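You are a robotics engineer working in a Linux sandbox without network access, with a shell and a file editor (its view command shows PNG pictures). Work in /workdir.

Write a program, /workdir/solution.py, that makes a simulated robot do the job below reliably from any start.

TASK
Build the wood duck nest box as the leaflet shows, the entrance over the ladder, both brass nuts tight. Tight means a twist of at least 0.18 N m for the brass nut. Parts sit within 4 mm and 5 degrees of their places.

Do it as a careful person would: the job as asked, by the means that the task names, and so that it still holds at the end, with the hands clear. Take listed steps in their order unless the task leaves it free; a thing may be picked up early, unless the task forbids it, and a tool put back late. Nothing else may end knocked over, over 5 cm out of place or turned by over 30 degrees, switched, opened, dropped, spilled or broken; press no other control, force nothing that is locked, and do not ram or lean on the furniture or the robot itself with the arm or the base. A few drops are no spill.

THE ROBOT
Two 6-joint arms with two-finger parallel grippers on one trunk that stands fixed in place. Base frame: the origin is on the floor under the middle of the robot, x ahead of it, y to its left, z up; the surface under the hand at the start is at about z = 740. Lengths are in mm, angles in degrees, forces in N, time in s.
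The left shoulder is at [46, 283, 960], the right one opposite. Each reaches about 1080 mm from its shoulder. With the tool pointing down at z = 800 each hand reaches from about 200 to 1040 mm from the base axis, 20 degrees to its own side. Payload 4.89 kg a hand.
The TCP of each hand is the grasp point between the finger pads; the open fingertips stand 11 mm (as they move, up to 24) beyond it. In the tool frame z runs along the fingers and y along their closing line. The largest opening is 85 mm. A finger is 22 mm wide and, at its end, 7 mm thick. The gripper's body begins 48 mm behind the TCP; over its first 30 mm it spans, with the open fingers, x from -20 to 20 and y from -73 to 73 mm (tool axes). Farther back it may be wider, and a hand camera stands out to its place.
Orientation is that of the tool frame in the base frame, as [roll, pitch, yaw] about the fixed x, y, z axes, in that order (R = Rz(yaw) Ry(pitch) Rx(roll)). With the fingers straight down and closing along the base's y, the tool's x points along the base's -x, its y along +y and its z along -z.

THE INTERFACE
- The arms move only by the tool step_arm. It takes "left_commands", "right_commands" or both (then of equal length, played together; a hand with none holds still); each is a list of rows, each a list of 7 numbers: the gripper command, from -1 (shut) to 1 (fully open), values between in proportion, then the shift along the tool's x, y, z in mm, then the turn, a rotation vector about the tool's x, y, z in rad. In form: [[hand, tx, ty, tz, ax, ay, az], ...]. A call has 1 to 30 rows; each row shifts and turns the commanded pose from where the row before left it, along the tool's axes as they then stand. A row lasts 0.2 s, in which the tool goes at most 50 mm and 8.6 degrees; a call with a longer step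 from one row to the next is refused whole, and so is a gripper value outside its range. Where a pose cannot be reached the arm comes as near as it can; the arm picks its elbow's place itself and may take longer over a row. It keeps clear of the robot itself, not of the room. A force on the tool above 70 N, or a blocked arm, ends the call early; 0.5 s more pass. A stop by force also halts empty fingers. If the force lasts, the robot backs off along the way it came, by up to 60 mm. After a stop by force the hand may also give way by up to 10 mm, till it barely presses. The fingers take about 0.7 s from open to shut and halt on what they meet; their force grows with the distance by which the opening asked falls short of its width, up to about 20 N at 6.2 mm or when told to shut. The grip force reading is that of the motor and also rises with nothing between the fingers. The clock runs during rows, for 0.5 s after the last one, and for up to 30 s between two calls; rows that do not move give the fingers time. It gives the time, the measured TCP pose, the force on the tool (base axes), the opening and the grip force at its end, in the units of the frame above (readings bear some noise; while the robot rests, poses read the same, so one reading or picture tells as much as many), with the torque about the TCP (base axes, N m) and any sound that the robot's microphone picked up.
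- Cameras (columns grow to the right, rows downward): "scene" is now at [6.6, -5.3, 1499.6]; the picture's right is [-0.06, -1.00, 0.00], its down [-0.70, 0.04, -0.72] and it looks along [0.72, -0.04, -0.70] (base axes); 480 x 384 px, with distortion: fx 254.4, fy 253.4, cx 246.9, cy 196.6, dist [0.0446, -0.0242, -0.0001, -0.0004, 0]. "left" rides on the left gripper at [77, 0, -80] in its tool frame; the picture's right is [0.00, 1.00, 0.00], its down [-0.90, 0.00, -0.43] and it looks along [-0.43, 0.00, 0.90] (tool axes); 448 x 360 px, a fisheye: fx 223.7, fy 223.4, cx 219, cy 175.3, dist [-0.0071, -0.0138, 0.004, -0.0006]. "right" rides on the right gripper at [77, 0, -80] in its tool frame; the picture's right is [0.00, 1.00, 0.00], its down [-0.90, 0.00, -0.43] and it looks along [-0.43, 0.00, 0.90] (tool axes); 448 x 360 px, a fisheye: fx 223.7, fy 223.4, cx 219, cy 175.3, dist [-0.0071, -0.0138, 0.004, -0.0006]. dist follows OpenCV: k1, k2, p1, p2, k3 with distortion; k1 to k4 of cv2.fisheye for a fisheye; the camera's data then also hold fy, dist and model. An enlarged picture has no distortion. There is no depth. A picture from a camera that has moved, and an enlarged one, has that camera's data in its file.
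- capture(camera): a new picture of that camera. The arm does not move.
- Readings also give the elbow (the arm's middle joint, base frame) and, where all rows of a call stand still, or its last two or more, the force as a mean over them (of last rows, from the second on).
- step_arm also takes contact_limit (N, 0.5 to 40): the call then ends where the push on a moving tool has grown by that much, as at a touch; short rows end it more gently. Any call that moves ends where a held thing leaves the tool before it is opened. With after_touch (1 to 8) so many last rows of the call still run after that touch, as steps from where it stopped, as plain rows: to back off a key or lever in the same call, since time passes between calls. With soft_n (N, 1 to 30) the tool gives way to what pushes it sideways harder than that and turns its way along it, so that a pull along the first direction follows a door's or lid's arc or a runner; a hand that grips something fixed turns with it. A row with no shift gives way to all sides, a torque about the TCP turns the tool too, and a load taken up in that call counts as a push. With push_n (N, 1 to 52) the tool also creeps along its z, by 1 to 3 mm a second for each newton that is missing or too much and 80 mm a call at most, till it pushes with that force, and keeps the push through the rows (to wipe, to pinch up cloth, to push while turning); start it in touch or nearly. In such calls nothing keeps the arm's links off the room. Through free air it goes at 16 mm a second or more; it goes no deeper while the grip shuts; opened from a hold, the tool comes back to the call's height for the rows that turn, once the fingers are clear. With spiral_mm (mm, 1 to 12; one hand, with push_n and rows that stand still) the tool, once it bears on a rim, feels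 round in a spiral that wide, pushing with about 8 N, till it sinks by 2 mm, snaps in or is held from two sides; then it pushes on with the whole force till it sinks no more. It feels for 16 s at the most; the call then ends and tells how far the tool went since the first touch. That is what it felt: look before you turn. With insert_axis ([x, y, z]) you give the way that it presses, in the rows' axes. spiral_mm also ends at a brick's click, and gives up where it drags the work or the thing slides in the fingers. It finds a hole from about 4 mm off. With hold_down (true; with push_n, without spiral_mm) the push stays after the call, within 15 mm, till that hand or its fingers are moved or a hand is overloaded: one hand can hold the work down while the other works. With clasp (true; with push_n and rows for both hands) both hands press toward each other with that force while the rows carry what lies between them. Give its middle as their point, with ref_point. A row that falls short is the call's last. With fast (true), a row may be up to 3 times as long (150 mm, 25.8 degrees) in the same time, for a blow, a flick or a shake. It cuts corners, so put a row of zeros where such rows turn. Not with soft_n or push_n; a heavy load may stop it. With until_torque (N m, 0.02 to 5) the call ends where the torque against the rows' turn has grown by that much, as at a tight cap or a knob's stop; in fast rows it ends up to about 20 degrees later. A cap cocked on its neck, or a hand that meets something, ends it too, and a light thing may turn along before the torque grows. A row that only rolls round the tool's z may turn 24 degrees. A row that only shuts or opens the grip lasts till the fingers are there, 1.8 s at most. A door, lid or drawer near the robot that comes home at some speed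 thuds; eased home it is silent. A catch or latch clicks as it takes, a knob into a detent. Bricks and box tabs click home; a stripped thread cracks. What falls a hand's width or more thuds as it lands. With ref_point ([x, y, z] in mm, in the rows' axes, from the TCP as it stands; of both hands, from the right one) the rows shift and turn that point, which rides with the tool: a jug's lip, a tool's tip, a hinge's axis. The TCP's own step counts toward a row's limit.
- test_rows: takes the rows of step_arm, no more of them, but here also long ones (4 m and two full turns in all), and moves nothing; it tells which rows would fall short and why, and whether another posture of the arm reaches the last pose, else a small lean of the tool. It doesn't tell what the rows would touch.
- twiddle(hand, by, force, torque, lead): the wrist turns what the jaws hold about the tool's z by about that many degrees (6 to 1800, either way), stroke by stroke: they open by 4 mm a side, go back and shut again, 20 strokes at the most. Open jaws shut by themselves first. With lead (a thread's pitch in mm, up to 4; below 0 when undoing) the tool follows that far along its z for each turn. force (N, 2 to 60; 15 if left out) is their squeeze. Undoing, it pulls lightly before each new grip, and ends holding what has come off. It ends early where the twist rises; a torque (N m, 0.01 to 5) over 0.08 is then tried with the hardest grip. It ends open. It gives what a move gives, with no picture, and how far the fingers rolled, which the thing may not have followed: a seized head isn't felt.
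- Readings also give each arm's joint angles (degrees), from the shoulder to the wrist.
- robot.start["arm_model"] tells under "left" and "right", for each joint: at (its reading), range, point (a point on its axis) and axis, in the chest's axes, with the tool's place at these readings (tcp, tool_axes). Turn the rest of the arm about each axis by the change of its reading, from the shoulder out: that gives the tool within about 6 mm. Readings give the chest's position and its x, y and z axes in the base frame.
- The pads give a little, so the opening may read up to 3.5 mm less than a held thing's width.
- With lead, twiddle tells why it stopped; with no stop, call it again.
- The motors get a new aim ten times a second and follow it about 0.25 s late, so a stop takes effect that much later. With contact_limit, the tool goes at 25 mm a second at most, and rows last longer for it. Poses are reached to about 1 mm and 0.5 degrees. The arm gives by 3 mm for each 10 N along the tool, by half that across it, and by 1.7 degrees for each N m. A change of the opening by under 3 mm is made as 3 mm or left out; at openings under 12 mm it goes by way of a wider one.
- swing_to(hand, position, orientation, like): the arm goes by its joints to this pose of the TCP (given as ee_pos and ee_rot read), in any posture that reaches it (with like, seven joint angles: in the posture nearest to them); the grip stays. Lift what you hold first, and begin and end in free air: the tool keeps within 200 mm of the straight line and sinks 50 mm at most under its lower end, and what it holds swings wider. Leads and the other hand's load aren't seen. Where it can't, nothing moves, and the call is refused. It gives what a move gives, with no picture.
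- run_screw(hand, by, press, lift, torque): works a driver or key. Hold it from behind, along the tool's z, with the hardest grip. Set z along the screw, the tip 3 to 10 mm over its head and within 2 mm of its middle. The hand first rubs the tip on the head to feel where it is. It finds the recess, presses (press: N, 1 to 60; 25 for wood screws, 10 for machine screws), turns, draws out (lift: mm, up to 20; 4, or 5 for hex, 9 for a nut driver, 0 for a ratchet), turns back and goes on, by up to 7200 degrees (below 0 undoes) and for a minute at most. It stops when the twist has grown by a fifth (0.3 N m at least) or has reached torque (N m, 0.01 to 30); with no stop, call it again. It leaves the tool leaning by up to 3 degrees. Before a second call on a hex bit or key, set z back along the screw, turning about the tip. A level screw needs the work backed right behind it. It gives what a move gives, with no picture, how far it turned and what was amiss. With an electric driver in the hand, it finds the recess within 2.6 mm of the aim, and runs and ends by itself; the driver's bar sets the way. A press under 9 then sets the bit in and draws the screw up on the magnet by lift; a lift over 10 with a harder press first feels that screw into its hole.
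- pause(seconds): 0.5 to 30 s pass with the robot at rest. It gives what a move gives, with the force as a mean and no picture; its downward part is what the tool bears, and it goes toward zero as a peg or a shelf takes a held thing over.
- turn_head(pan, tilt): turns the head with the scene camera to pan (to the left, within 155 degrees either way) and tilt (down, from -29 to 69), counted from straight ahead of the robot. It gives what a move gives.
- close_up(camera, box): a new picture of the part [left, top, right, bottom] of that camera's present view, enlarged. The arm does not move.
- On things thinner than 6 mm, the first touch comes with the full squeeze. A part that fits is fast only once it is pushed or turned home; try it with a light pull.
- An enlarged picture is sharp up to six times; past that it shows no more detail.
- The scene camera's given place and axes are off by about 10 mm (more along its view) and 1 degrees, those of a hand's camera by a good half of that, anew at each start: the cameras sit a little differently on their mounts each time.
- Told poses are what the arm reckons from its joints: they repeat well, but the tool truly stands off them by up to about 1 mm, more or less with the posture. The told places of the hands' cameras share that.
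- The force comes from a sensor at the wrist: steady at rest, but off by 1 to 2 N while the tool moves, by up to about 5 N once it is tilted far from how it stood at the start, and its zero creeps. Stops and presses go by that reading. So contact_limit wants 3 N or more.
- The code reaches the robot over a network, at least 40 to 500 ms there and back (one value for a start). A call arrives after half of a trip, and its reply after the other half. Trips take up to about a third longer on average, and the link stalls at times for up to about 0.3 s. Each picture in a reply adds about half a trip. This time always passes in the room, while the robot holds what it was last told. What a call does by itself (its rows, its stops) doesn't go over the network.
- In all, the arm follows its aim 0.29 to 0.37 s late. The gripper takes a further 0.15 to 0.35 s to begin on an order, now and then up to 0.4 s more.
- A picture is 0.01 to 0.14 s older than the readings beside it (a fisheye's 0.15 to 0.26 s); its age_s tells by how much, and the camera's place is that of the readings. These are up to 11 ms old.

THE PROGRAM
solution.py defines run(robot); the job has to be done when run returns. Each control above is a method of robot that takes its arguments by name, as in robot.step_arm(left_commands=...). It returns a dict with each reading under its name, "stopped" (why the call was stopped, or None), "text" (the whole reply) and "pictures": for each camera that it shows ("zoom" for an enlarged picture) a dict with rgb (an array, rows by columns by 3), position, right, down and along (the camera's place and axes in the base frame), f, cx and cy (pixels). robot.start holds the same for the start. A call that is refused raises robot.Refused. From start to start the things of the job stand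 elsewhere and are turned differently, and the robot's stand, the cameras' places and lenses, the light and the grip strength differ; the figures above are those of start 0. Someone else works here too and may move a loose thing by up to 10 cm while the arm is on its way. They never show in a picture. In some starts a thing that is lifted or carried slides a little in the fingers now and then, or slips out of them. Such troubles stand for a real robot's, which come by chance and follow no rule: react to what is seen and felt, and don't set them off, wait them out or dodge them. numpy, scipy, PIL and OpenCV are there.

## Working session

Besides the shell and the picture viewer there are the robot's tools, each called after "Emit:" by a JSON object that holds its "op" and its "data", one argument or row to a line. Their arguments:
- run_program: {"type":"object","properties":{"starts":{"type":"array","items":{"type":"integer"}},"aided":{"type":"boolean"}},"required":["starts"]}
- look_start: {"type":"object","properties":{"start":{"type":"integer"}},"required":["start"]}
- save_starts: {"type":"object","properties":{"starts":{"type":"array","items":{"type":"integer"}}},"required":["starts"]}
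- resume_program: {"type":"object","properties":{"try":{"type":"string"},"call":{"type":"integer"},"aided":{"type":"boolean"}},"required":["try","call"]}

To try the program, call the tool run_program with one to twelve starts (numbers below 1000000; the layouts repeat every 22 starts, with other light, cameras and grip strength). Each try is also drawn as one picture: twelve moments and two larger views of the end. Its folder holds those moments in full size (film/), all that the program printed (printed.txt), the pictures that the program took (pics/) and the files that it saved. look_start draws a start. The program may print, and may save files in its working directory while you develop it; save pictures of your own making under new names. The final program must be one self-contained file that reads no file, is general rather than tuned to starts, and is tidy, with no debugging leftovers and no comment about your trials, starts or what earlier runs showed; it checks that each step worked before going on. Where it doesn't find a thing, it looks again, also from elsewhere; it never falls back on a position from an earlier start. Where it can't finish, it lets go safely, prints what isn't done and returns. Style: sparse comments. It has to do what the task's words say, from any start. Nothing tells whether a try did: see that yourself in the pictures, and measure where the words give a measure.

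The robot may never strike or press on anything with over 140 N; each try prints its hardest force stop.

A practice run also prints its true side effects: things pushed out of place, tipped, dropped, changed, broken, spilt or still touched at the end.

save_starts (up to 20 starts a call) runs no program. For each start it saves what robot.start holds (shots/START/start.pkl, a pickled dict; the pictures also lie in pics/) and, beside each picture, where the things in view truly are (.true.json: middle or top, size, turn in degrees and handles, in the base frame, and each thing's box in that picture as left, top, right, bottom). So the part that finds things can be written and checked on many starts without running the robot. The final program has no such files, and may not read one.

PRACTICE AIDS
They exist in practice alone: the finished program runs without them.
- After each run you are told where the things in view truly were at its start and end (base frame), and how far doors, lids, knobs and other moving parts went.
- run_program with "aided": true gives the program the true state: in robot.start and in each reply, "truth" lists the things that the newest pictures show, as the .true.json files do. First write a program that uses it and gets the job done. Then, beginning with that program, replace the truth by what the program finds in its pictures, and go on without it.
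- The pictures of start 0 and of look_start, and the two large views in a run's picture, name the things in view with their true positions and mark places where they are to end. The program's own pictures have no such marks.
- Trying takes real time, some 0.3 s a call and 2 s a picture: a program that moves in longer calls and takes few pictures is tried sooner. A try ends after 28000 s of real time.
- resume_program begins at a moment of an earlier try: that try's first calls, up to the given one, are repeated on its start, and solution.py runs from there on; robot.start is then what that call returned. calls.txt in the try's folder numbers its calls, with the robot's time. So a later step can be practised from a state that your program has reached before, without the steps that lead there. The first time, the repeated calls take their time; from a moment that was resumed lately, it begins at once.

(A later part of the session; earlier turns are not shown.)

Emit:
{"op": "run_program", "data": {
  "starts": [70,71,72,73,74,75,76,77,78,79,80,81]
}}

```text
start 70: the program ran to its end; ended at 994 s after 321 calls; force stops 0; side effects: none; picture: runs/020_start70/film.png
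truly, at the start (base frame, mm): nest box floor middle [815.0, 150.0, 777.0], turned -90.0 degrees; wall board middle [740.0, 397.0, 804.0], turned 0.0 degrees; wall board middle [740.0, -97.0, 804.0], turned 0.0 degrees; wall board middle [740.0, 441.0, 804.0], turned 0.0 degrees; wall board middle [740.0, -141.0, 804.0], turned 0.0 degrees; wall board middle [740.0, 485.0, 804.0], turned 0.0 degrees; wall board middle [740.0, -185.0, 804.0], turned 0.0 degrees; wall board middle [740.0, 529.0, 804.0], turned 0.0 degrees; wall board middle [740.0, -229.0, 804.0], turned 0.0 degrees; entrance board middle [740.0, 353.0, 804.0], turned 0.0 degrees; wall board middle [740.0, -53.0, 804.0], turned 0.0 degrees; wall board middle [740.0, 573.0, 804.0], turned 0.0 degrees; wall board middle [740.0, -273.0, 804.0], turned 0.0 degrees; top board middle [740.0, 617.0, 795.0], turned 0.0 degrees; top board middle [740.0, -317.0, 795.0], turned 0.0 degrees; duckling ladder middle [628.0, 186.0, 749.0], turned -4.0 degrees
truly, at the end (base frame, mm): nest box floor middle [680.0, 113.0, 777.0], turned -180.0 degrees; wall board middle [680.0, 210.0, 814.0], turned 0.0 degrees; wall board middle [583.0, 112.0, 869.0], turned 90.0 degrees; wall board middle [778.0, 112.0, 869.0], turned 90.0 degrees; wall board middle [681.0, 14.0, 924.0], turned 0.0 degrees; wall board middle [679.0, 209.0, 924.0], turned 0.0 degrees; wall board middle [583.0, 110.0, 979.0], turned 91.0 degrees; wall board middle [778.0, 112.0, 979.0], turned -90.0 degrees; wall board middle [682.0, 13.0, 1034.0], turned 1.0 degrees; entrance board middle [679.0, 208.0, 1034.0], turned 0.0 degrees; wall board middle [680.0, 15.0, 814.0], turned 0.0 degrees; wall board middle [778.0, 111.0, 1089.0], turned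 -89.0 degrees; wall board middle [583.0, 109.0, 1089.0], turned 91.0 degrees; top board middle [678.0, 207.0, 1135.0], turned 1.0 degrees; top board middle [681.0, 13.0, 1135.0], turned 0.0 degrees; duckling ladder middle [680.0, 188.0, 859.0], turned 0.0 degrees
ead': 1, 'torque': 0.3} [681.4 11.1 1192.6] F [-0.5 1.1 0.6] gap 40.7 -> None | clock: 766.1 left_ee_pos: [681.4, 11.1, 1192.6] left_ee_rot: [-179.4, 0.2, 10.7] left_wrist_force: [-0.2, 0.8, 0.9] left_mean force: [-0.54, 1.07, 0.56] left_wrist_torque: [-0.1, -0.02, 0.01] left_finger_gap: 40.7 left_grasp_force: 0.1 left_joint angles: [23.1
 302    twiddle left {'by': 1800, 'lead': 1, 'torque': 0.3} [681.4 11.2 1191.5] F [0.0 0.4 0.1] gap 40.5 -> the twist at the wrist rose to the torque asked for | clock: 803.3 left_ee_pos: [681.4, 11.2, 1191.5] left_ee_rot: [179.8, -0.6, 88.3] left_wrist_force: [-0.1, 0.4, 0.7] left_mean force: [0.04, 0.41, 0.14] left_wrist_torque: [-0.04, 0.0, 0.02] left_finger_gap: 40.5 left_grasp_force: 0.0 left_joint angles: [23.2, 
 304 == 23 the left nut  t=806 real=55926
 306    fit nut [-0.4 -0.6 0.0 -0.0 0.0 0.0] 0.98/141
 309   took nut UPRIGHT_GRIPS left at [879.0 684.5 740.0] -180 [-0.00 0.00 1.00] grip [0.0 0.0 25.9] [0.00 0.00 -1.00] off [-0.3 0.0 0.6 -0.1 -0.2 -0.2] gap 28.1
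 311    fit nut [-1.0 -0.2 1.0 0.1 0.1 -0.0] 0.98/53
 311    fit floor [1.1 -2.5 0.0 0.0 -0.0 0.3] 0.74/448
 313    step_arm left {'contact_limit': 6} [678.7 205.8 1199.1] F [0.4 1.6 1.6] gap 28.1 -> CONTACT | 
 313   seat True [-0.4 0.2 -0.0 0.2 0.2 0.2] box [679.6 112.1 740.0] 0.1
 316    twiddle left {'by': 1800, 'lead': 1, 'torque': 0.3} [679.2 206.9 1197.3] F [-0.3 0.9 0.4] gap 42.1 -> None | clock: 896.8 left_ee_pos: [679.2, 206.9, 1197.3] left_ee_rot: [179.9, -0.4, 20.6] left_wrist_force: [0.0, 0.7, 0.6] left_mean force: [-0.28, 0.91, 0.43] left_wrist_torque: [-0.09, 0.01, 0.02] left_finger_gap: 42.1 left_grasp_force: 0.0 left_joint angles: [7.2,
 317    twiddle left {'by': 1800, 'lead': 1, 'torque': 0.3} [678.5 207.0 1195.7] F [0.2 0.7 0.2] gap 42.1 -> None | clock: 961.2 left_ee_pos: [678.5, 207.0, 1195.7] left_ee_rot: [179.9, 0.4, 20.8] left_wrist_force: [0.2, 0.9, 0.5] left_mean force: [0.2, 0.73, 0.19] left_wrist_torque: [-0.14, 0.04, 0.0] left_finger_gap: 42.1 left_grasp_force: 0.0 left_joint angles: [7.1, 21.
 318    twiddle left {'by': 1800, 'lead': 1, 'torque': 0.3} [678.9 206.8 1195.3] F [-0.3 1.0 0.5] gap 42.1 -> the twist at the wrist rose to the torque asked for | clock: 987.6 left_ee_pos: [678.9, 206.8, 1195.3] left_ee_rot: [-179.8, 0.6, 87.0] left_wrist_force: [-0.2, 1.2, 0.4] left_mean force: [-0.3, 1.04, 0.49] left_wrist_torque: [-0.17, -0.02, 0.03] left_finger_gap: 42.1 left_grasp_force: 0.0 left_joint angles: [6.9
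 320 ALL DONE

start 71: the program ran to its end; ended at 1129 s after 371 calls; force stops 0; side effects: none; picture: runs/020_start71/film.png
truly, at the start (base frame, mm): nest box floor middle [935.0, 71.0, 777.0], turned -7.0 degrees; wall board middle [740.0, 297.0, 804.0], turned 0.0 degrees; wall board middle [740.0, -197.0, 804.0], turned 0.0 degrees; wall board middle [740.0, 341.0, 804.0], turned 0.0 degrees; wall board middle [740.0, -241.0, 804.0], turned 0.0 degrees; wall board middle [740.0, 385.0, 804.0], turned 0.0 degrees; wall board middle [740.0, -285.0, 804.0], turned 0.0 degrees; wall board middle [740.0, 429.0, 804.0], turned 0.0 degrees; wall board middle [740.0, -329.0, 804.0], turned 0.0 degrees; entrance board middle [740.0, 253.0, 804.0], turned 0.0 degrees; wall board middle [740.0, -153.0, 804.0], turned 0.0 degrees; wall board middle [740.0, 473.0, 804.0], turned 0.0 degrees; wall board middle [740.0, -373.0, 804.0], turned 0.0 degrees; top board middle [740.0, 517.0, 795.0], turned 0.0 degrees; top board middle [740.0, -417.0, 795.0], turned 0.0 degrees; duckling ladder middle [657.0, 63.0, 749.0], turned 19.0 degrees
truly, at the end (base frame, mm): nest box floor middle [681.0, 28.0, 777.0], turned -180.0 degrees; wall board middle [681.0, 126.0, 814.0], turned 0.0 degrees; wall board middle [584.0, 27.0, 869.0], turned 90.0 degrees; wall board middle [779.0, 30.0, 869.0], turned 91.0 degrees; wall board middle [682.0, -69.0, 924.0], turned 1.0 degrees; wall board middle [680.0, 126.0, 924.0], turned 1.0 degrees; wall board middle [583.0, 27.0, 979.0], turned 90.0 degrees; wall board middle [779.0, 29.0, 979.0], turned -90.0 degrees; wall board middle [683.0, -70.0, 1034.0], turned 1.0 degrees; entrance board middle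 [681.0, 126.0, 1034.0], turned 0.0 degrees; wall board middle [682.0, -69.0, 814.0], turned 1.0 degrees; wall board middle [780.0, 28.0, 1089.0], turned -89.0 degrees; wall board middle [584.0, 27.0, 1089.0], turned 91.0 degrees; top board middle [681.0, 125.0, 1135.0], turned 1.0 degrees; top board middle [684.0, -69.0, 1135.0], turned 0.0 degrees; duckling ladder middle [681.0, 104.0, 859.0], turned 1.0 degrees
 1, 'torque': 0.3} [684.4 -69.0 1193.1] F [-0.3 -1.8 -0.6] gap 40.9 -> None | clock: 900.2 left_ee_pos: [479.9, 619.2, 1129.8] left_ee_rot: [180.0, -0.2, 179.9] left_wrist_force: [0.4, -0.4, 0.0] left_mean force: [0.29, -0.32, -0.09] left_wrist_torque: [0.03, 0.09, 0.01] left_finger_gap: 38.4 left_grasp_force: 0.1 left_joint angles: [-4
 351    twiddle right {'by': 1800, 'lead': 1, 'torque': 0.3} [683.6 -69.2 1192.2] F [0.1 -1.5 -0.8] gap 40.3 -> the twist at the wrist rose to the torque asked for | clock: 925.5 left_ee_pos: [479.9, 619.2, 1129.8] left_ee_rot: [180.0, -0.2, 179.9] left_wrist_force: [0.4, 0.0, 0.2] left_mean force: [0.44, 0.01, -0.03] left_wrist_torque: [-0.01, 0.11, 0.02] left_finger_gap: 38.4 left_grasp_force: 0.1 left_joint angles: [-42
 353 == 23 the left nut  t=928 real=55958
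 356    fit nut [0.1 -1.0 0.0 -0.0 0.0 -0.0] 0.98/141
 359   took nut UPRIGHT_GRIPS left at [655.1 600.6 740.0] 180 [-0.00 0.00 1.00] grip [0.0 0.0 25.9] [0.00 0.00 -1.00] off [-0.4 0.0 0.2 -0.2 0.4 -0.3] gap 28.0
 361    fit nut [-0.3 0.1 0.5 0.0 -0.2 0.0] 0.93/54
 361    fit floor [0.8 0.2 0.0 0.0 0.0 0.2] 0.83/448
 363    step_arm left {'contact_limit': 6} [681.3 125.2 1199.3] F [0.1 -0.3 0.1] gap 28.0 -> CONTACT | 
 363   seat True [0.4 0.1 -0.0 -0.1 -0.2 0.1] box [681.0 28.0 740.0] 0.5
 366    twiddle left {'by': 1800, 'lead': 1, 'torque': 0.3} [681.4 124.9 1196.8] F [0.1 0.0 -0.1] gap 41.7 -> None | clock: 1024.3 left_ee_pos: [681.4, 124.9, 1196.8] left_ee_rot: [179.9, 0.1, 15.8] left_wrist_force: [0.0, -0.1, 0.1] left_mean force: [0.08, 0.01, -0.06] left_wrist_torque: [-0.01, 0.04, 0.0] left_finger_gap: 41.7 left_grasp_force: 0.1 left_joint angles: [14.1
 367    twiddle left {'by': 1800, 'lead': 1, 'torque': 0.3} [681.4 124.4 1194.5] F [-0.1 0.1 -0.1] gap 41.7 -> None | clock: 1087.8 left_ee_pos: [681.4, 124.4, 1194.5] left_ee_rot: [-179.3, 0.3, 15.4] left_wrist_force: [-0.1, 0.2, 0.0] left_mean force: [-0.09, 0.1, -0.06] left_wrist_torque: [-0.07, 0.03, 0.01] left_finger_gap: 41.7 left_grasp_force: 0.1 left_joint angles: [14
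 368    twiddle left {'by': 1800, 'lead': 1, 'torque': 0.3} [681.8 124.5 1195.0] F [0.1 0.0 -0.2] gap 42.0 -> the twist at the wrist rose to the torque asked for | clock: 1122.2 left_ee_pos: [681.8, 124.5, 1195.0] left_ee_rot: [179.8, -0.2, -178.4] left_wrist_force: [0.2, 0.1, -0.1] left_mean force: [0.12, 0.04, -0.22] left_wrist_torque: [-0.05, 0.06, -0.01] left_finger_gap: 42.0 left_grasp_force: 0.1 left_joint angles: 
 370 ALL DONE

start 72: the program ran to its end; ended at 1370 s after 426 calls; force stops 0; side effects: none; picture: runs/020_start72/film.png
truly, at the start (base frame, mm): nest box floor middle [813.0, 50.0, 777.0], turned -92.0 degrees; wall board middle [740.0, 297.0, 804.0], turned 0.0 degrees; wall board middle [740.0, -197.0, 804.0], turned 0.0 degrees; wall board middle [740.0, 341.0, 804.0], turned 0.0 degrees; wall board middle [740.0, -241.0, 804.0], turned 0.0 degrees; wall board middle [740.0, 385.0, 804.0], turned 0.0 degrees; wall board middle [740.0, -285.0, 804.0], turned 0.0 degrees; wall board middle [740.0, 429.0, 804.0], turned 0.0 degrees; wall board middle [740.0, -329.0, 804.0], turned 0.0 degrees; entrance board middle [740.0, 253.0, 804.0], turned 0.0 degrees; wall board middle [740.0, -153.0, 804.0], turned 0.0 degrees; wall board middle [740.0, 473.0, 804.0], turned 0.0 degrees; wall board middle [740.0, -373.0, 804.0], turned 0.0 degrees; top board middle [740.0, 517.0, 795.0], turned 0.0 degrees; top board middle [740.0, -417.0, 795.0], turned 0.0 degrees; duckling ladder middle [622.0, 67.0, 749.0], turned 5.0 degrees
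truly, at the end (base frame, mm): nest box floor middle [685.0, 31.0, 777.0], turned -180.0 degrees; wall board middle [684.0, 129.0, 814.0], turned 0.0 degrees; wall board middle [587.0, 31.0, 869.0], turned 90.0 degrees; wall board middle [782.0, 32.0, 869.0], turned 90.0 degrees; wall board middle [685.0, -67.0, 924.0], turned 0.0 degrees; wall board middle [684.0, 128.0, 924.0], turned 0.0 degrees; wall board middle [587.0, 30.0, 979.0], turned 90.0 degrees; wall board middle [782.0, 32.0, 979.0], turned -90.0 degrees; wall board middle [686.0, -67.0, 1034.0], turned 1.0 degrees; entrance board middle [683.0, 128.0, 1034.0], turned 0.0 degrees; wall board middle [685.0, -67.0, 814.0], turned 0.0 degrees; wall board middle [782.0, 32.0, 1089.0], turned -89.0 degrees; wall board middle [587.0, 30.0, 1089.0], turned 91.0 degrees; top board middle [682.0, 128.0, 1135.0], turned 1.0 degrees; top board middle [686.0, -67.0, 1135.0], turned 1.0 degrees; duckling ladder middle [685.0, 106.0, 859.0], turned 0.0 degrees
orque': 0.3} [687.1 -66.9 1193.1] F [0.5 0.2 -0.4] gap 41.5 -> None | clock: 1123.1 left_ee_pos: [478.9, 618.7, 1130.0] left_ee_rot: [180.0, -0.2, -179.8] left_wrist_force: [-0.6, 1.0, -0.1] left_mean force: [-0.76, 1.07, -0.06] left_wrist_torque: [-0.16, -0.08, -0.02] left_finger_gap: 38.4 left_grasp_force: 0.0 left_joint angle
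 406    twiddle right {'by': 1800, 'lead': 1, 'torque': 0.3} [686.6 -66.8 1192.0] F [1.0 -0.1 -0.4] gap 40.4 -> the twist at the wrist rose to the torque asked for | clock: 1161.7 left_ee_pos: [478.9, 618.7, 1130.0] left_ee_rot: [180.0, -0.2, -179.8] left_wrist_force: [-0.7, 0.5, 0.4] left_mean force: [-0.8, 0.43, 0.31] left_wrist_torque: [-0.06, -0.09, -0.02] left_finger_gap: 38.4 left_grasp_force: 0.1 left_joint angles: 
 408 == 23 the left nut  t=1165 real=56295
 411    fit nut [0.4 -1.3 0.0 -0.0 0.0 0.0] 0.99/141
 414   took nut UPRIGHT_GRIPS left at [659.0 602.9 740.0] -180 [-0.00 -0.00 1.00] grip [0.0 0.0 25.9] [0.00 0.00 -1.00] off [0.2 -0.0 -0.0 0.3 0.2 -0.3] gap 27.6
 416    fit nut [-1.0 -0.2 1.2 0.1 0.3 -0.0] 0.95/58
 416    fit floor [0.1 -0.8 0.0 0.0 -0.0 0.2] 0.64/450
 418    step_arm left {'contact_limit': 6} [681.8 127.1 1199.9] F [-1.2 1.4 0.2] gap 27.6 -> CONTACT | 
 418   seat True [0.2 -0.6 -0.0 -0.2 -0.1 -0.1] box [684.1 31.7 740.0] 0.7
 421    twiddle left {'by': 1800, 'lead': 1, 'torque': 0.3} [682.9 127.2 1195.1] F [-0.6 -0.1 0.1] gap 41.2 -> None | clock: 1261.1 left_ee_pos: [682.9, 127.2, 1195.1] left_ee_rot: [-179.8, -0.1, 16.2] left_wrist_force: [-0.7, -0.1, 0.0] left_mean force: [-0.61, -0.12, 0.05] left_wrist_torque: [-0.02, -0.08, -0.03] left_finger_gap: 41.2 left_grasp_force: 0.1 left_joint angles
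 422    twiddle left {'by': 1800, 'lead': 1, 'torque': 0.3} [682.5 127.6 1193.2] F [-1.2 0.6 -0.2] gap 41.2 -> None | clock: 1326.9 left_ee_pos: [682.5, 127.6, 1193.2] left_ee_rot: [179.7, -0.3, 16.6] left_wrist_force: [-1.3, 0.7, -0.1] left_mean force: [-1.2, 0.58, -0.17] left_wrist_torque: [-0.13, -0.16, -0.05] left_finger_gap: 41.2 left_grasp_force: 0.1 left_joint angles: 
 423    twiddle left {'by': 1800, 'lead': 1, 'torque': 0.3} [682.8 128.0 1193.0] F [-1.0 0.7 0.1] gap 40.8 -> the twist at the wrist rose to the torque asked for | clock: 1362.2 left_ee_pos: [682.8, 128.0, 1193.0] left_ee_rot: [180.0, 0.4, -172.3] left_wrist_force: [-0.8, 0.5, 0.1] left_mean force: [-0.96, 0.65, 0.07] left_wrist_torque: [-0.1, -0.11, -0.03] left_finger_gap: 40.8 left_grasp_force: 0.1 left_joint angles: [
 425 ALL DONE

start 73: the program ran to its end; ended at 1536 s after 420 calls; force stops 0; side effects: none; picture: runs/020_start73/film.png
truly, at the start (base frame, mm): nest box floor middle [884.0, -12.0, 777.0], turned 77.0 degrees; wall board middle [740.0, 247.0, 804.0], turned 0.0 degrees; wall board middle [740.0, -247.0, 804.0], turned 0.0 degrees; wall board middle [740.0, 291.0, 804.0], turned 0.0 degrees; wall board middle [740.0, -291.0, 804.0], turned 0.0 degrees; wall board middle [740.0, 335.0, 804.0], turned 0.0 degrees; wall board middle [740.0, -335.0, 804.0], turned 0.0 degrees; wall board middle [740.0, 379.0, 804.0], turned 0.0 degrees; wall board middle [740.0, -379.0, 804.0], turned 0.0 degrees; entrance board middle [740.0, 203.0, 804.0], turned 0.0 degrees; wall board middle [740.0, -203.0, 804.0], turned 0.0 degrees; wall board middle [740.0, 423.0, 804.0], turned 0.0 degrees; wall board middle [740.0, -423.0, 804.0], turned 0.0 degrees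; top board middle [740.0, 467.0, 795.0], turned 0.0 degrees; top board middle [740.0, -467.0, 795.0], turned 0.0 degrees; duckling ladder middle [646.0, -15.0, 749.0], turned 13.0 degrees
truly, at the end (base frame, mm): nest box floor middle [682.0, -3.0, 777.0], turned 179.0 degrees; wall board middle [684.0, 94.0, 814.0], turned -1.0 degrees; wall board middle [779.0, -5.0, 869.0], turned 89.0 degrees; wall board middle [584.0, -2.0, 869.0], turned 89.0 degrees; wall board middle [680.0, -100.0, 924.0], turned -1.0 degrees; wall board middle [683.0, 95.0, 924.0], turned -1.0 degrees; wall board middle [778.0, -4.0, 979.0], turned 89.0 degrees; wall board middle [583.0, -1.0, 979.0], turned -91.0 degrees; wall board middle [680.0, -100.0, 1034.0], turned -1.0 degrees; entrance board middle [682.0, 95.0, 1034.0], turned -1.0 degrees; wall board middle [680.0, -100.0, 814.0], turned -1.0 degrees; wall board middle [584.0, 0.0, 1089.0], turned -91.0 degrees; wall board middle [779.0, -3.0, 1089.0], turned 89.0 degrees; top board middle [682.0, 96.0, 1135.0], turned -1.0 degrees; top board middle [680.0, -99.0, 1135.0], turned -1.0 degrees; duckling ladder middle [683.0, 72.0, 859.0], turned 179.0 degrees
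] left_finger_gap: 40.8 left_grasp_force: 0.0 left_joint angles: 
 338    twiddle left {'by': 1800, 'lead': 1, 'torque': 0.3} [682.1 94.6 1200.5] F [-0.9 0.8 -0.5] gap 39.6 -> None | clock: 1149.5 left_ee_pos: [682.1, 94.6, 1200.5] left_ee_rot: [-178.8, 0.5, 10.3] left_wrist_force: [-1.0, 1.0, -0.8] left_mean force: [-0.94, 0.84, -0.46] left_wrist_torque: [-0.15, -0.15, 0.0] left_finger_gap: 39.6 left_grasp_force: 0.0 left_joint angles: [1
 339    twiddle left {'by': 1800, 'lead': 1, 'torque': 0.3} [682.1 95.1 1201.5] F [-1.1 -0.7 -0.3] gap 40.4 -> None | clock: 1212.4 left_ee_pos: [682.1, 95.1, 1201.5] left_ee_rot: [-179.0, -0.1, 9.8] left_wrist_force: [-1.3, -0.5, -0.3] left_mean force: [-1.08, -0.66, -0.26] left_wrist_torque: [0.07, -0.18, 0.0] left_finger_gap: 40.4 left_grasp_force: 0.1 left_joint angles: [
 340    twiddle left {'by': 1800, 'lead': 1, 'torque': 0.3} [681.8 94.9 1204.5] F [-1.0 -1.0 -0.9] gap 22.8 -> None | clock: 1278.5 left_ee_pos: [681.8, 94.9, 1204.5] left_ee_rot: [-179.1, -0.8, 9.4] left_wrist_force: [-0.9, -0.9, -0.5] left_mean force: [-0.96, -0.99, -0.93] left_wrist_torque: [0.13, -0.13, -0.01] left_finger_gap: 22.8 left_grasp_force: 0.1 left_joint angles:
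the nut did not run down its thread: trying again
 351   SEEK nut False spot [680 95 1199] middle [680.5 95.5 1179.0] 60 x [0.50 0.87 0.00] z [-0.00 -0.00 1.00]
 358   SEEK nut True spot [680 95 1199] middle [681.0 95.6 1177.6] 60 x [0.50 0.87 0.00] z [0.01 0.00 -1.00]
 366   SEEK nut False spot [681 96 1176] middle [681.0 95.6 1177.6] 60 x [0.50 0.87 0.00] z [0.01 0.00 -1.00]
 372   SEEK nut False spot [715 169 760] middle [681.0 95.6 1177.6] 60 x [0.50 0.87 0.00] z [0.01 0.00 -1.00]
 379   SEEK nut False spot [715 -167 760] middle [681.0 95.6 1177.6] 60 x [0.50 0.87 0.00] z [0.01 0.00 -1.00]
 386   SEEK nut False spot [995 169 760] middle [681.0 95.6 1177.6] 60 x [0.50 0.87 0.00] z [0.01 0.00 -1.00]
 393   SEEK nut False spot [995 -167 760] middle [681.0 95.6 1177.6] 60 x [0.50 0.87 0.00] z [0.01 0.00 -1.00]
 400   SEEK nut False spot [715 505 760] middle [681.0 95.6 1177.6] 60 x [0.50 0.87 0.00] z [0.01 0.00 -1.00]
 406   SEEK nut False spot [995 505 760] middle [681.0 95.6 1177.6] 60 x [0.50 0.87 0.00] z [0.01 0.00 -1.00]
 413   SEEK nut False spot [715 -503 760] middle [681.0 95.6 1177.6] 60 x [0.50 0.87 0.00] z [0.01 0.00 -1.00]
 419   SEEK nut False spot [995 -503 760] middle [681.0 95.6 1177.6] 60 x [0.50 0.87 0.00] z [0.01 0.00 -1.00]
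 419 FAILED the nut was not found

start 74: the program ran to its end; ended at 733 s after 332 calls; force stops 0; side effects: none; picture: runs/020_start74/film.png
truly, at the start (base frame, mm): nest box floor middle [821.0, 60.0, 777.0], turned -91.0 degrees; wall board middle [740.0, 297.0, 804.0], turned 0.0 degrees; wall board middle [740.0, -197.0, 804.0], turned 0.0 degrees; wall board middle [740.0, 341.0, 804.0], turned 0.0 degrees; wall board middle [740.0, -241.0, 804.0], turned 0.0 degrees; wall board middle [740.0, 385.0, 804.0], turned 0.0 degrees; wall board middle [740.0, -285.0, 804.0], turned 0.0 degrees; wall board middle [740.0, 429.0, 804.0], turned 0.0 degrees; wall board middle [740.0, -329.0, 804.0], turned 0.0 degrees; entrance board middle [740.0, 253.0, 804.0], turned 0.0 degrees; wall board middle [740.0, -153.0, 804.0], turned 0.0 degrees; wall board middle [740.0, 473.0, 804.0], turned 0.0 degrees; wall board middle [740.0, -373.0, 804.0], turned 0.0 degrees; top board middle [740.0, 517.0, 795.0], turned 0.0 degrees; top board middle [740.0, -417.0, 795.0], turned 0.0 degrees; duckling ladder middle [630.0, 34.0, 749.0], turned 2.0 degrees
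truly, at the end (base frame, mm): nest box floor middle [685.0, 40.0, 777.0], turned -177.0 degrees; wall board middle [679.0, 138.0, 814.0], turned 3.0 degrees; wall board middle [588.0, 35.0, 869.0], turned -86.0 degrees; wall board middle [783.0, 47.0, 869.0], turned 94.0 degrees; wall board middle [692.0, -55.0, 924.0], turned 3.0 degrees; wall board middle [680.0, 139.0, 924.0], turned 3.0 degrees; wall board middle [589.0, 37.0, 979.0], turned 94.0 degrees; wall board middle [783.0, 48.0, 979.0], turned -86.0 degrees; wall board middle [693.0, -54.0, 1034.0], turned 4.0 degrees; entrance board middle [679.0, 140.0, 1034.0], turned 3.0 degrees; wall board middle [691.0, -57.0, 814.0], turned 3.0 degrees; wall board middle [784.0, 48.0, 1089.0], turned -85.0 degrees; wall board middle [588.0, 36.0, 1089.0], turned 94.0 degrees; top board middle [678.0, 139.0, 1135.0], turned 4.0 degrees; top board middle [804.0, -127.0, 775.0], turned -2.0 degrees; duckling ladder middle [681.0, 115.0, 859.0], turned 3.0 degrees
3, 5.3] left_mean force: [2.35, -0.13, 4.13] left_wrist_torque: [-0.2, 0.16, 0.34] left_finger_gap: 15.0 left_grasp_force: 41.5 left_joint angles: [8.5,
 276   seat True [0.9 -0.0 -0.0 0.2 -0.3 -1.2] box [679.3 31.7 740.0] 0.4
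 279    fit wall board [-0.3 -0.2 0.3 -0.1 0.1 0.3] 0.92/145
 279   installed wall board [-0.6 0.9 0.0 0.0 0.0 -1.0]
 279 == 17 the left top board  t=595 real=55345
 281    fit top board [0.5 0.2 0.0 0.0 0.0 -0.1] 0.91/163
 284   took top board TOP_GRIPS left at [740.2 517.7 749.0] 0 [0.00 0.00 1.00] grip [-8.3 0.0 60.6] [0.12 0.00 -0.99] off [0.8 -0.0 -0.2 0.1 -0.1 -0.1] gap 14.7
 286    fit top board [-0.8 0.8 1.7 -0.0 -0.9 -0.1] 0.86/161
 286    fit floor [-0.6 0.3 0.0 -0.0 -0.0 0.2] 0.61/463
 288    step_arm left {'contact_limit': 6} [667.9 128.8 1149.8] F [0.2 0.3 -0.2] gap 14.7 -> CONTACT | 
 288   seat True [0.0 0.5 -0.0 0.2 -0.3 -0.1] box [679.3 31.7 740.0] 0.4
 291    fit top board [-1.0 -0.0 0.4 -0.0 0.0 -0.1] 0.91/139
 291   installed top board [-1.8 0.5 0.0 0.0 0.0 -0.1]
 291 == 18 the right top board  t=618 real=55382
 294    fit top board [1.2 -0.5 0.0 0.0 0.0 -0.0] 0.94/163
 297   took top board TOP_GRIPS right at [740.0 -418.6 749.0] -0 [0.00 -0.00 1.00] grip [-8.3 0.0 60.6] [0.12 0.00 -0.99] off [0.1 -0.0 0.1 0.2 0.1 -0.2] gap 14.7
 298    step_arm right {} [731.1 -418.6 877.1] F [-0.1 -0.2 -0.6] gap 5.6 -> stopped in row 4 (right hand): the held thing left the tool; the commanded pose is now the measured one | 
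the top board slipped out of the right hand: trying again
 304   SEEK top board False spot [740 -418 768] middle [738.8 -418.1 787.2] -0 x [1.00 -0.00 -0.00] z [0.00 -0.00 1.00]
 312   SEEK top board False spot [740 -418 768] middle [738.8 -418.1 787.2] -0 x [1.00 -0.00 -0.00] z [0.00 -0.00 1.00]
 318   SEEK top board False spot [715 -452 760] middle [738.8 -418.1 787.2] -0 x [1.00 -0.00 -0.00] z [0.00 -0.00 1.00]
 324   SEEK top board False spot [995 -452 760] middle [738.8 -418.1 787.2] -0 x [1.00 -0.00 -0.00] z [0.00 -0.00 1.00]
 330   SEEK top board False spot [715 -116 760] middle [738.8 -418.1 787.2] -0 x [1.00 -0.00 -0.00] z [0.00 -0.00 1.00]
 331    SOUND ['heard: thud']
 331    step_arm right {} [907.6 -164.9 1041.4] F [0.0 0.0 0.9] gap 0.0 -> stopped in row 9 (right hand): the held thing left the tool; the commanded pose is now the measured one | 
 331 FAILED the right arm was stopped on its way: stopped in row 9 (right hand): the held thing left the tool; the commanded pose is now the measured one

start 75: the program ran to its end; ended at 1131 s after 349 calls; force stops 0; side effects: none; picture: runs/020_start75/film.png
truly, at the start (base frame, mm): nest box floor middle [875.0, 23.0, 777.0], turned -77.0 degrees; wall board middle [740.0, 297.0, 804.0], turned 0.0 degrees; wall board middle [740.0, -197.0, 804.0], turned 0.0 degrees; wall board middle [740.0, 341.0, 804.0], turned 0.0 degrees; wall board middle [740.0, -241.0, 804.0], turned 0.0 degrees; wall board middle [740.0, 385.0, 804.0], turned 0.0 degrees; wall board middle [740.0, -285.0, 804.0], turned 0.0 degrees; wall board middle [740.0, 429.0, 804.0], turned 0.0 degrees; wall board middle [740.0, -329.0, 804.0], turned 0.0 degrees; entrance board middle [740.0, 253.0, 804.0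], turned 0.0 degrees; wall board middle [740.0, -153.0, 804.0], turned 0.0 degrees; wall board middle [740.0, 473.0, 804.0], turned 0.0 degrees; wall board middle [740.0, -373.0, 804.0], turned 0.0 degrees; top board middle [740.0, 517.0, 795.0], turned 0.0 degrees; top board middle [740.0, -417.0, 795.0], turned 0.0 degrees; duckling ladder middle [656.0, 44.0, 749.0], turned 10.0 degrees
truly, at the end (base frame, mm): nest box floor middle [682.0, 28.0, 777.0], turned 180.0 degrees; wall board middle [683.0, 126.0, 814.0], turned 0.0 degrees; wall board middle [585.0, 30.0, 869.0], turned 90.0 degrees; wall board middle [780.0, 28.0, 869.0], turned 89.0 degrees; wall board middle [682.0, -69.0, 924.0], turned -1.0 degrees; wall board middle [684.0, 126.0, 924.0], turned -1.0 degrees; wall board middle [585.0, 29.0, 979.0], turned 89.0 degrees; wall board middle [780.0, 28.0, 979.0], turned -90.0 degrees; wall board middle [682.0, -69.0, 1034.0], turned -1.0 degrees; entrance board middle [683.0, 126.0, 1034.0], turned -1.0 degrees; wall board middle [682.0, -69.0, 814.0], turned 0.0 degrees; wall board middle [780.0, 27.0, 1089.0], turned -90.0 degrees; wall board middle [585.0, 30.0, 1089.0], turned 90.0 degrees; top board middle [683.0, 126.0, 1135.0], turned -1.0 degrees; top board middle [682.0, -68.0, 1135.0], turned -1.0 degrees; duckling ladder middle [683.0, 102.0, 859.0], turned 0.0 degrees
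'torque': 0.3} [682.7 -68.7 1193.7] F [-0.4 0.5 0.1] gap 40.7 -> None | clock: 897.1 left_ee_pos: [481.4, 620.5, 1131.2] left_ee_rot: [179.9, 0.0, 179.9] left_wrist_force: [1.2, 0.5, -1.0] left_mean force: [1.15, 0.55, -1.0] left_wrist_torque: [-0.06, 0.19, 0.02] left_finger_gap: 38.4 left_grasp_force: 0.0 left_joint angles: [-42.
 329    twiddle right {'by': 1800, 'lead': 1, 'torque': 0.3} [681.8 -68.3 1192.8] F [-0.4 0.3 -0.3] gap 40.5 -> the twist at the wrist rose to the torque asked for | clock: 923.5 left_ee_pos: [481.4, 620.5, 1131.2] left_ee_rot: [179.9, 0.0, 179.9] left_wrist_force: [1.0, 0.5, -0.9] left_mean force: [1.23, 0.53, -0.97] left_wrist_torque: [-0.06, 0.16, 0.01] left_finger_gap: 38.4 left_grasp_force: 0.1 left_joint angles: [-42
 331 == 23 the left nut  t=927 real=56024
 334    fit nut [-1.3 -0.5 0.0 -0.0 -0.0 0.0] 0.96/141
 337   took nut UPRIGHT_GRIPS left at [657.9 602.5 740.0] 180 [-0.00 0.00 1.00] grip [0.0 0.0 25.9] [0.00 0.00 -1.00] off [-0.2 0.0 -0.3 0.3 0.3 -0.0] gap 26.7
 339    fit nut [0.2 -0.4 0.5 0.1 -0.3 0.0] 0.91/57
 339    fit floor [-0.4 0.7 -0.0 -0.0 0.0 -0.7] 0.77/393
 341    step_arm left {'contact_limit': 6} [683.3 126.5 1199.8] F [2.8 -0.2 -0.1] gap 26.7 -> CONTACT | 
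 341   seat True [-0.2 0.1 0.0 0.2 -0.4 -0.3] box [681.4 29.1 740.0] -0.2
 344    twiddle left {'by': 1800, 'lead': 1, 'torque': 0.3} [683.5 126.7 1197.2] F [1.0 0.4 -0.9] gap 40.7 -> None | clock: 1022.1 left_ee_pos: [683.5, 126.7, 1197.2] left_ee_rot: [-179.8, -0.6, 14.7] left_wrist_force: [1.3, 0.4, -1.3] left_mean force: [0.98, 0.38, -0.86] left_wrist_torque: [-0.04, 0.19, 0.01] left_finger_gap: 40.7 left_grasp_force: 0.1 left_joint angles: [1
 345    twiddle left {'by': 1800, 'lead': 1, 'torque': 0.3} [681.8 126.3 1194.2] F [1.5 0.1 -1.5] gap 40.7 -> None | clock: 1087.3 left_ee_pos: [681.8, 126.3, 1194.2] left_ee_rot: [179.7, 0.2, 15.4] left_wrist_force: [1.3, -0.1, -1.6] left_mean force: [1.53, 0.08, -1.49] left_wrist_torque: [0.02, 0.2, 0.0] left_finger_gap: 40.7 left_grasp_force: 0.0 left_joint angles: [13.9,
 346    twiddle left {'by': 1800, 'lead': 1, 'torque': 0.3} [682.6 127.5 1193.5] F [1.5 0.4 -1.9] gap 40.7 -> the twist at the wrist rose to the torque asked for | clock: 1124.3 left_ee_pos: [682.6, 127.5, 1193.5] left_ee_rot: [-179.7, 0.5, 127.4] left_wrist_force: [1.7, 0.5, -1.9] left_mean force: [1.52, 0.37, -1.95] left_wrist_torque: [-0.06, 0.25, 0.0] left_finger_gap: 40.7 left_grasp_force: 0.1 left_joint angles: [13
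 348 ALL DONE

start 76: the program ran to its end; ended at 809 s after 344 calls; force stops 0; side effects: none; picture: runs/020_start76/film.png
truly, at the start (base frame, mm): nest box floor middle [801.0, -33.0, 777.0], turned -90.0 degrees; wall board middle [740.0, 247.0, 804.0], turned 0.0 degrees; wall board middle [740.0, -247.0, 804.0], turned 0.0 degrees; wall board middle [740.0, 291.0, 804.0], turned 0.0 degrees; wall board middle [740.0, -291.0, 804.0], turned 0.0 degrees; wall board middle [740.0, 335.0, 804.0], turned 0.0 degrees; wall board middle [740.0, -335.0, 804.0], turned 0.0 degrees; wall board middle [740.0, 379.0, 804.0], turned 0.0 degrees; wall board middle [740.0, -379.0, 804.0], turned 0.0 degrees; entrance board middle [740.0, 203.0, 804.0], turned 0.0 degrees; wall board middle [740.0, -203.0, 804.0], turned 0.0 degrees; wall board middle [740.0, 423.0, 804.0], turned 0.0 degrees; wall board middle [740.0, -423.0, 804.0], turned 0.0 degrees; top board middle [740.0, 467.0, 795.0], turned 0.0 degrees; top board middle [740.0, -467.0, 795.0], turned 0.0 degrees; duckling ladder middle [623.0, -10.0, 749.0], turned 5.0 degrees
truly, at the end (base frame, mm): nest box floor middle [683.0, 2.0, 777.0], turned -179.0 degrees; wall board middle [681.0, 100.0, 814.0], turned 1.0 degrees; wall board middle [586.0, -1.0, 869.0], turned 92.0 degrees; wall board middle [781.0, 4.0, 869.0], turned 91.0 degrees; wall board middle [686.0, -96.0, 924.0], turned 1.0 degrees; wall board middle [680.0, 99.0, 924.0], turned 1.0 degrees; wall board middle [586.0, -1.0, 979.0], turned 91.0 degrees; wall board middle [780.0, 4.0, 979.0], turned -89.0 degrees; wall board middle [685.0, -96.0, 1034.0], turned 1.0 degrees; entrance board middle [681.0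, 99.0, 1034.0], turned 1.0 degrees; wall board middle [686.0, -95.0, 814.0], turned 2.0 degrees; wall board middle [781.0, 4.0, 1089.0], turned -89.0 degrees; wall board middle [586.0, -1.0, 1089.0], turned 91.0 degrees; top board middle [681.0, 98.0, 1135.0], turned 1.0 degrees; top board middle [781.0, -294.0, 776.0], turned -1.0 degrees; duckling ladder middle [681.0, 78.0, 859.0], turned 1.0 degrees
236   seat True [0.7 -0.5 -0.0 -0.2 -0.6 0.0] box [684.5 1.4 740.0] 1.3
 239    fit top board [-1.4 0.2 0.2 0.1 0.0 0.0] 0.97/147
 239   installed top board [-1.7 -0.0 0.0 0.0 0.0 0.2]
 239 == 18 the right top board  t=555 real=55262
 242    fit top board [0.9 -0.6 0.0 0.0 0.0 -0.0] 0.91/164
 245   took top board TOP_GRIPS right at [741.1 -468.1 749.0] -0 [-0.00 -0.00 1.00] grip [-8.3 0.0 60.6] [0.12 0.00 -0.99] off [-0.4 -0.0 -0.3 -0.1 -0.0 0.1] gap 15.2
 246    SOUND ['heard: thud']
 246    step_arm right {} [764.2 -297.8 1111.2] F [0.0 0.1 0.6] gap 0.0 -> stopped in row 12 (right hand): the held thing left the tool; the commanded pose is now the measured one | 
the top board slipped out of the right hand: trying again
 252   SEEK top board True spot [774 -408 768] middle [777.8 -298.4 776.9] -178 x [-1.00 -0.03 0.01] z [-0.03 1.00 0.03]
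 254    fit top board [0.2 -0.1 -0.3 0.6 0.0 -0.1] 0.80/218
the right hand missed the top board: trying again
 265   SEEK top board True spot [779 -337 768] middle [778.3 -298.5 775.6] -178 x [-1.00 -0.03 0.01] z [-0.03 1.00 -0.03]
 267    fit top board [-0.0 0.3 -0.9 -0.3 -0.1 -0.1] 0.79/215
the right hand missed the top board: trying again
 278   SEEK top board True spot [779 -338 768] middle [778.0 -300.3 776.0] 180 x [-1.00 0.00 0.00] z [0.00 1.00 0.00]
 280    fit top board [0.1 -0.2 -0.9 0.0 -0.0 -0.1] 0.80/204
the right hand missed the top board: trying again
 291   SEEK top board True spot [778 -339 768] middle [779.0 -300.7 776.0] 180 x [-1.00 0.01 0.01] z [0.01 1.00 0.01]
 293    fit top board [0.3 0.2 -0.8 0.0 0.1 -0.1] 0.82/212
the right hand missed the top board: trying again
 304   SEEK top board True spot [778 -340 768] middle [779.4 -301.1 775.8] 180 x [-1.00 0.00 0.01] z [0.00 1.00 0.00]
 306    fit top board [0.0 0.4 -0.7 0.1 -0.0 0.1] 0.84/208
the right hand missed the top board: trying again
 317   SEEK top board True spot [779 -340 768] middle [780.0 -301.3 776.1] 180 x [-1.00 0.00 0.01] z [0.00 1.00 0.01]
 319    fit top board [-0.0 0.4 -0.8 0.1 0.0 -0.2] 0.84/216
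the right hand missed the top board: trying again
 330   SEEK top board True spot [780 -340 768] middle [780.2 -301.6 776.3] 180 x [-1.00 0.00 0.01] z [0.00 1.00 0.01]
 332    fit top board [0.1 0.2 -0.7 0.1 -0.1 -0.1] 0.81/211
the right hand missed the top board: trying again
 343   SEEK top board True spot [780 -340 768] middle [781.7 -302.1 775.9] 179 x [-1.00 0.02 0.01] z [0.02 1.00 0.00]
 343 FAILED the top board could not be handled

start 77: the program ran to its end; ended at 1106 s after 338 calls; force stops 0; side effects: none; picture: runs/020_start77/film.png
truly, at the start (base frame, mm): nest box floor middle [815.0, 0.0, 777.0], turned -90.0 degrees; wall board middle [740.0, 247.0, 804.0], turned 0.0 degrees; wall board middle [740.0, -247.0, 804.0], turned 0.0 degrees; wall board middle [740.0, 291.0, 804.0], turned 0.0 degrees; wall board middle [740.0, -291.0, 804.0], turned 0.0 degrees; wall board middle [740.0, 335.0, 804.0], turned 0.0 degrees; wall board middle [740.0, -335.0, 804.0], turned 0.0 degrees; wall board middle [740.0, 379.0, 804.0], turned 0.0 degrees; wall board middle [740.0, -379.0, 804.0], turned 0.0 degrees; entrance board middle [740.0, 203.0, 804.0], turned 0.0 degrees; wall board middle [740.0, -203.0, 804.0], turned 0.0 degrees; wall board middle [740.0, 423.0, 804.0], turned 0.0 degrees; wall board middle [740.0, -423.0, 804.0], turned 0.0 degrees; top board middle [740.0, 467.0, 795.0], turned 0.0 degrees; top board middle [740.0, -467.0, 795.0], turned 0.0 degrees; duckling ladder middle [632.0, -46.0, 749.0], turned 6.0 degrees
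truly, at the end (base frame, mm): nest box floor middle [687.0, 1.0, 777.0], turned -180.0 degrees; wall board middle [687.0, 99.0, 814.0], turned 0.0 degrees; wall board middle [784.0, 1.0, 869.0], turned 90.0 degrees; wall board middle [589.0, 2.0, 869.0], turned 90.0 degrees; wall board middle [687.0, -96.0, 924.0], turned 0.0 degrees; wall board middle [687.0, 99.0, 924.0], turned 0.0 degrees; wall board middle [785.0, 1.0, 979.0], turned 90.0 degrees; wall board middle [589.0, 3.0, 979.0], turned -90.0 degrees; wall board middle [687.0, -96.0, 1034.0], turned -1.0 degrees; entrance board middle [688.0, 99.0, 1034.0], turned -1.0 degrees; wall board middle [687.0, -96.0, 814.0], turned 0.0 degrees; wall board middle [589.0, 3.0, 1089.0], turned -91.0 degrees; wall board middle [785.0, 0.0, 1089.0], turned 89.0 degrees; top board middle [688.0, 99.0, 1135.0], turned -1.0 degrees; top board middle [686.0, -95.0, 1135.0], turned -1.0 degrees; duckling ladder middle [687.0, 77.0, 859.0], turned 0.0 degrees
ad': 1, 'torque': 0.3} [687.3 -96.0 1191.7] F [-0.3 -0.1 -0.5] gap 40.7 -> the twist at the wrist rose to the torque asked for | clock: 873.2 left_ee_pos: [482.2, 620.6, 1130.9] left_ee_rot: [179.8, 0.3, 179.8] left_wrist_force: [0.0, 0.9, -0.6] left_mean force: [-0.21, 0.97, -0.61] left_wrist_torque: [-0.12, -0.01, -0.01] left_finger_gap: 38.4 left_grasp_force: 0.0 left_joint angles: [
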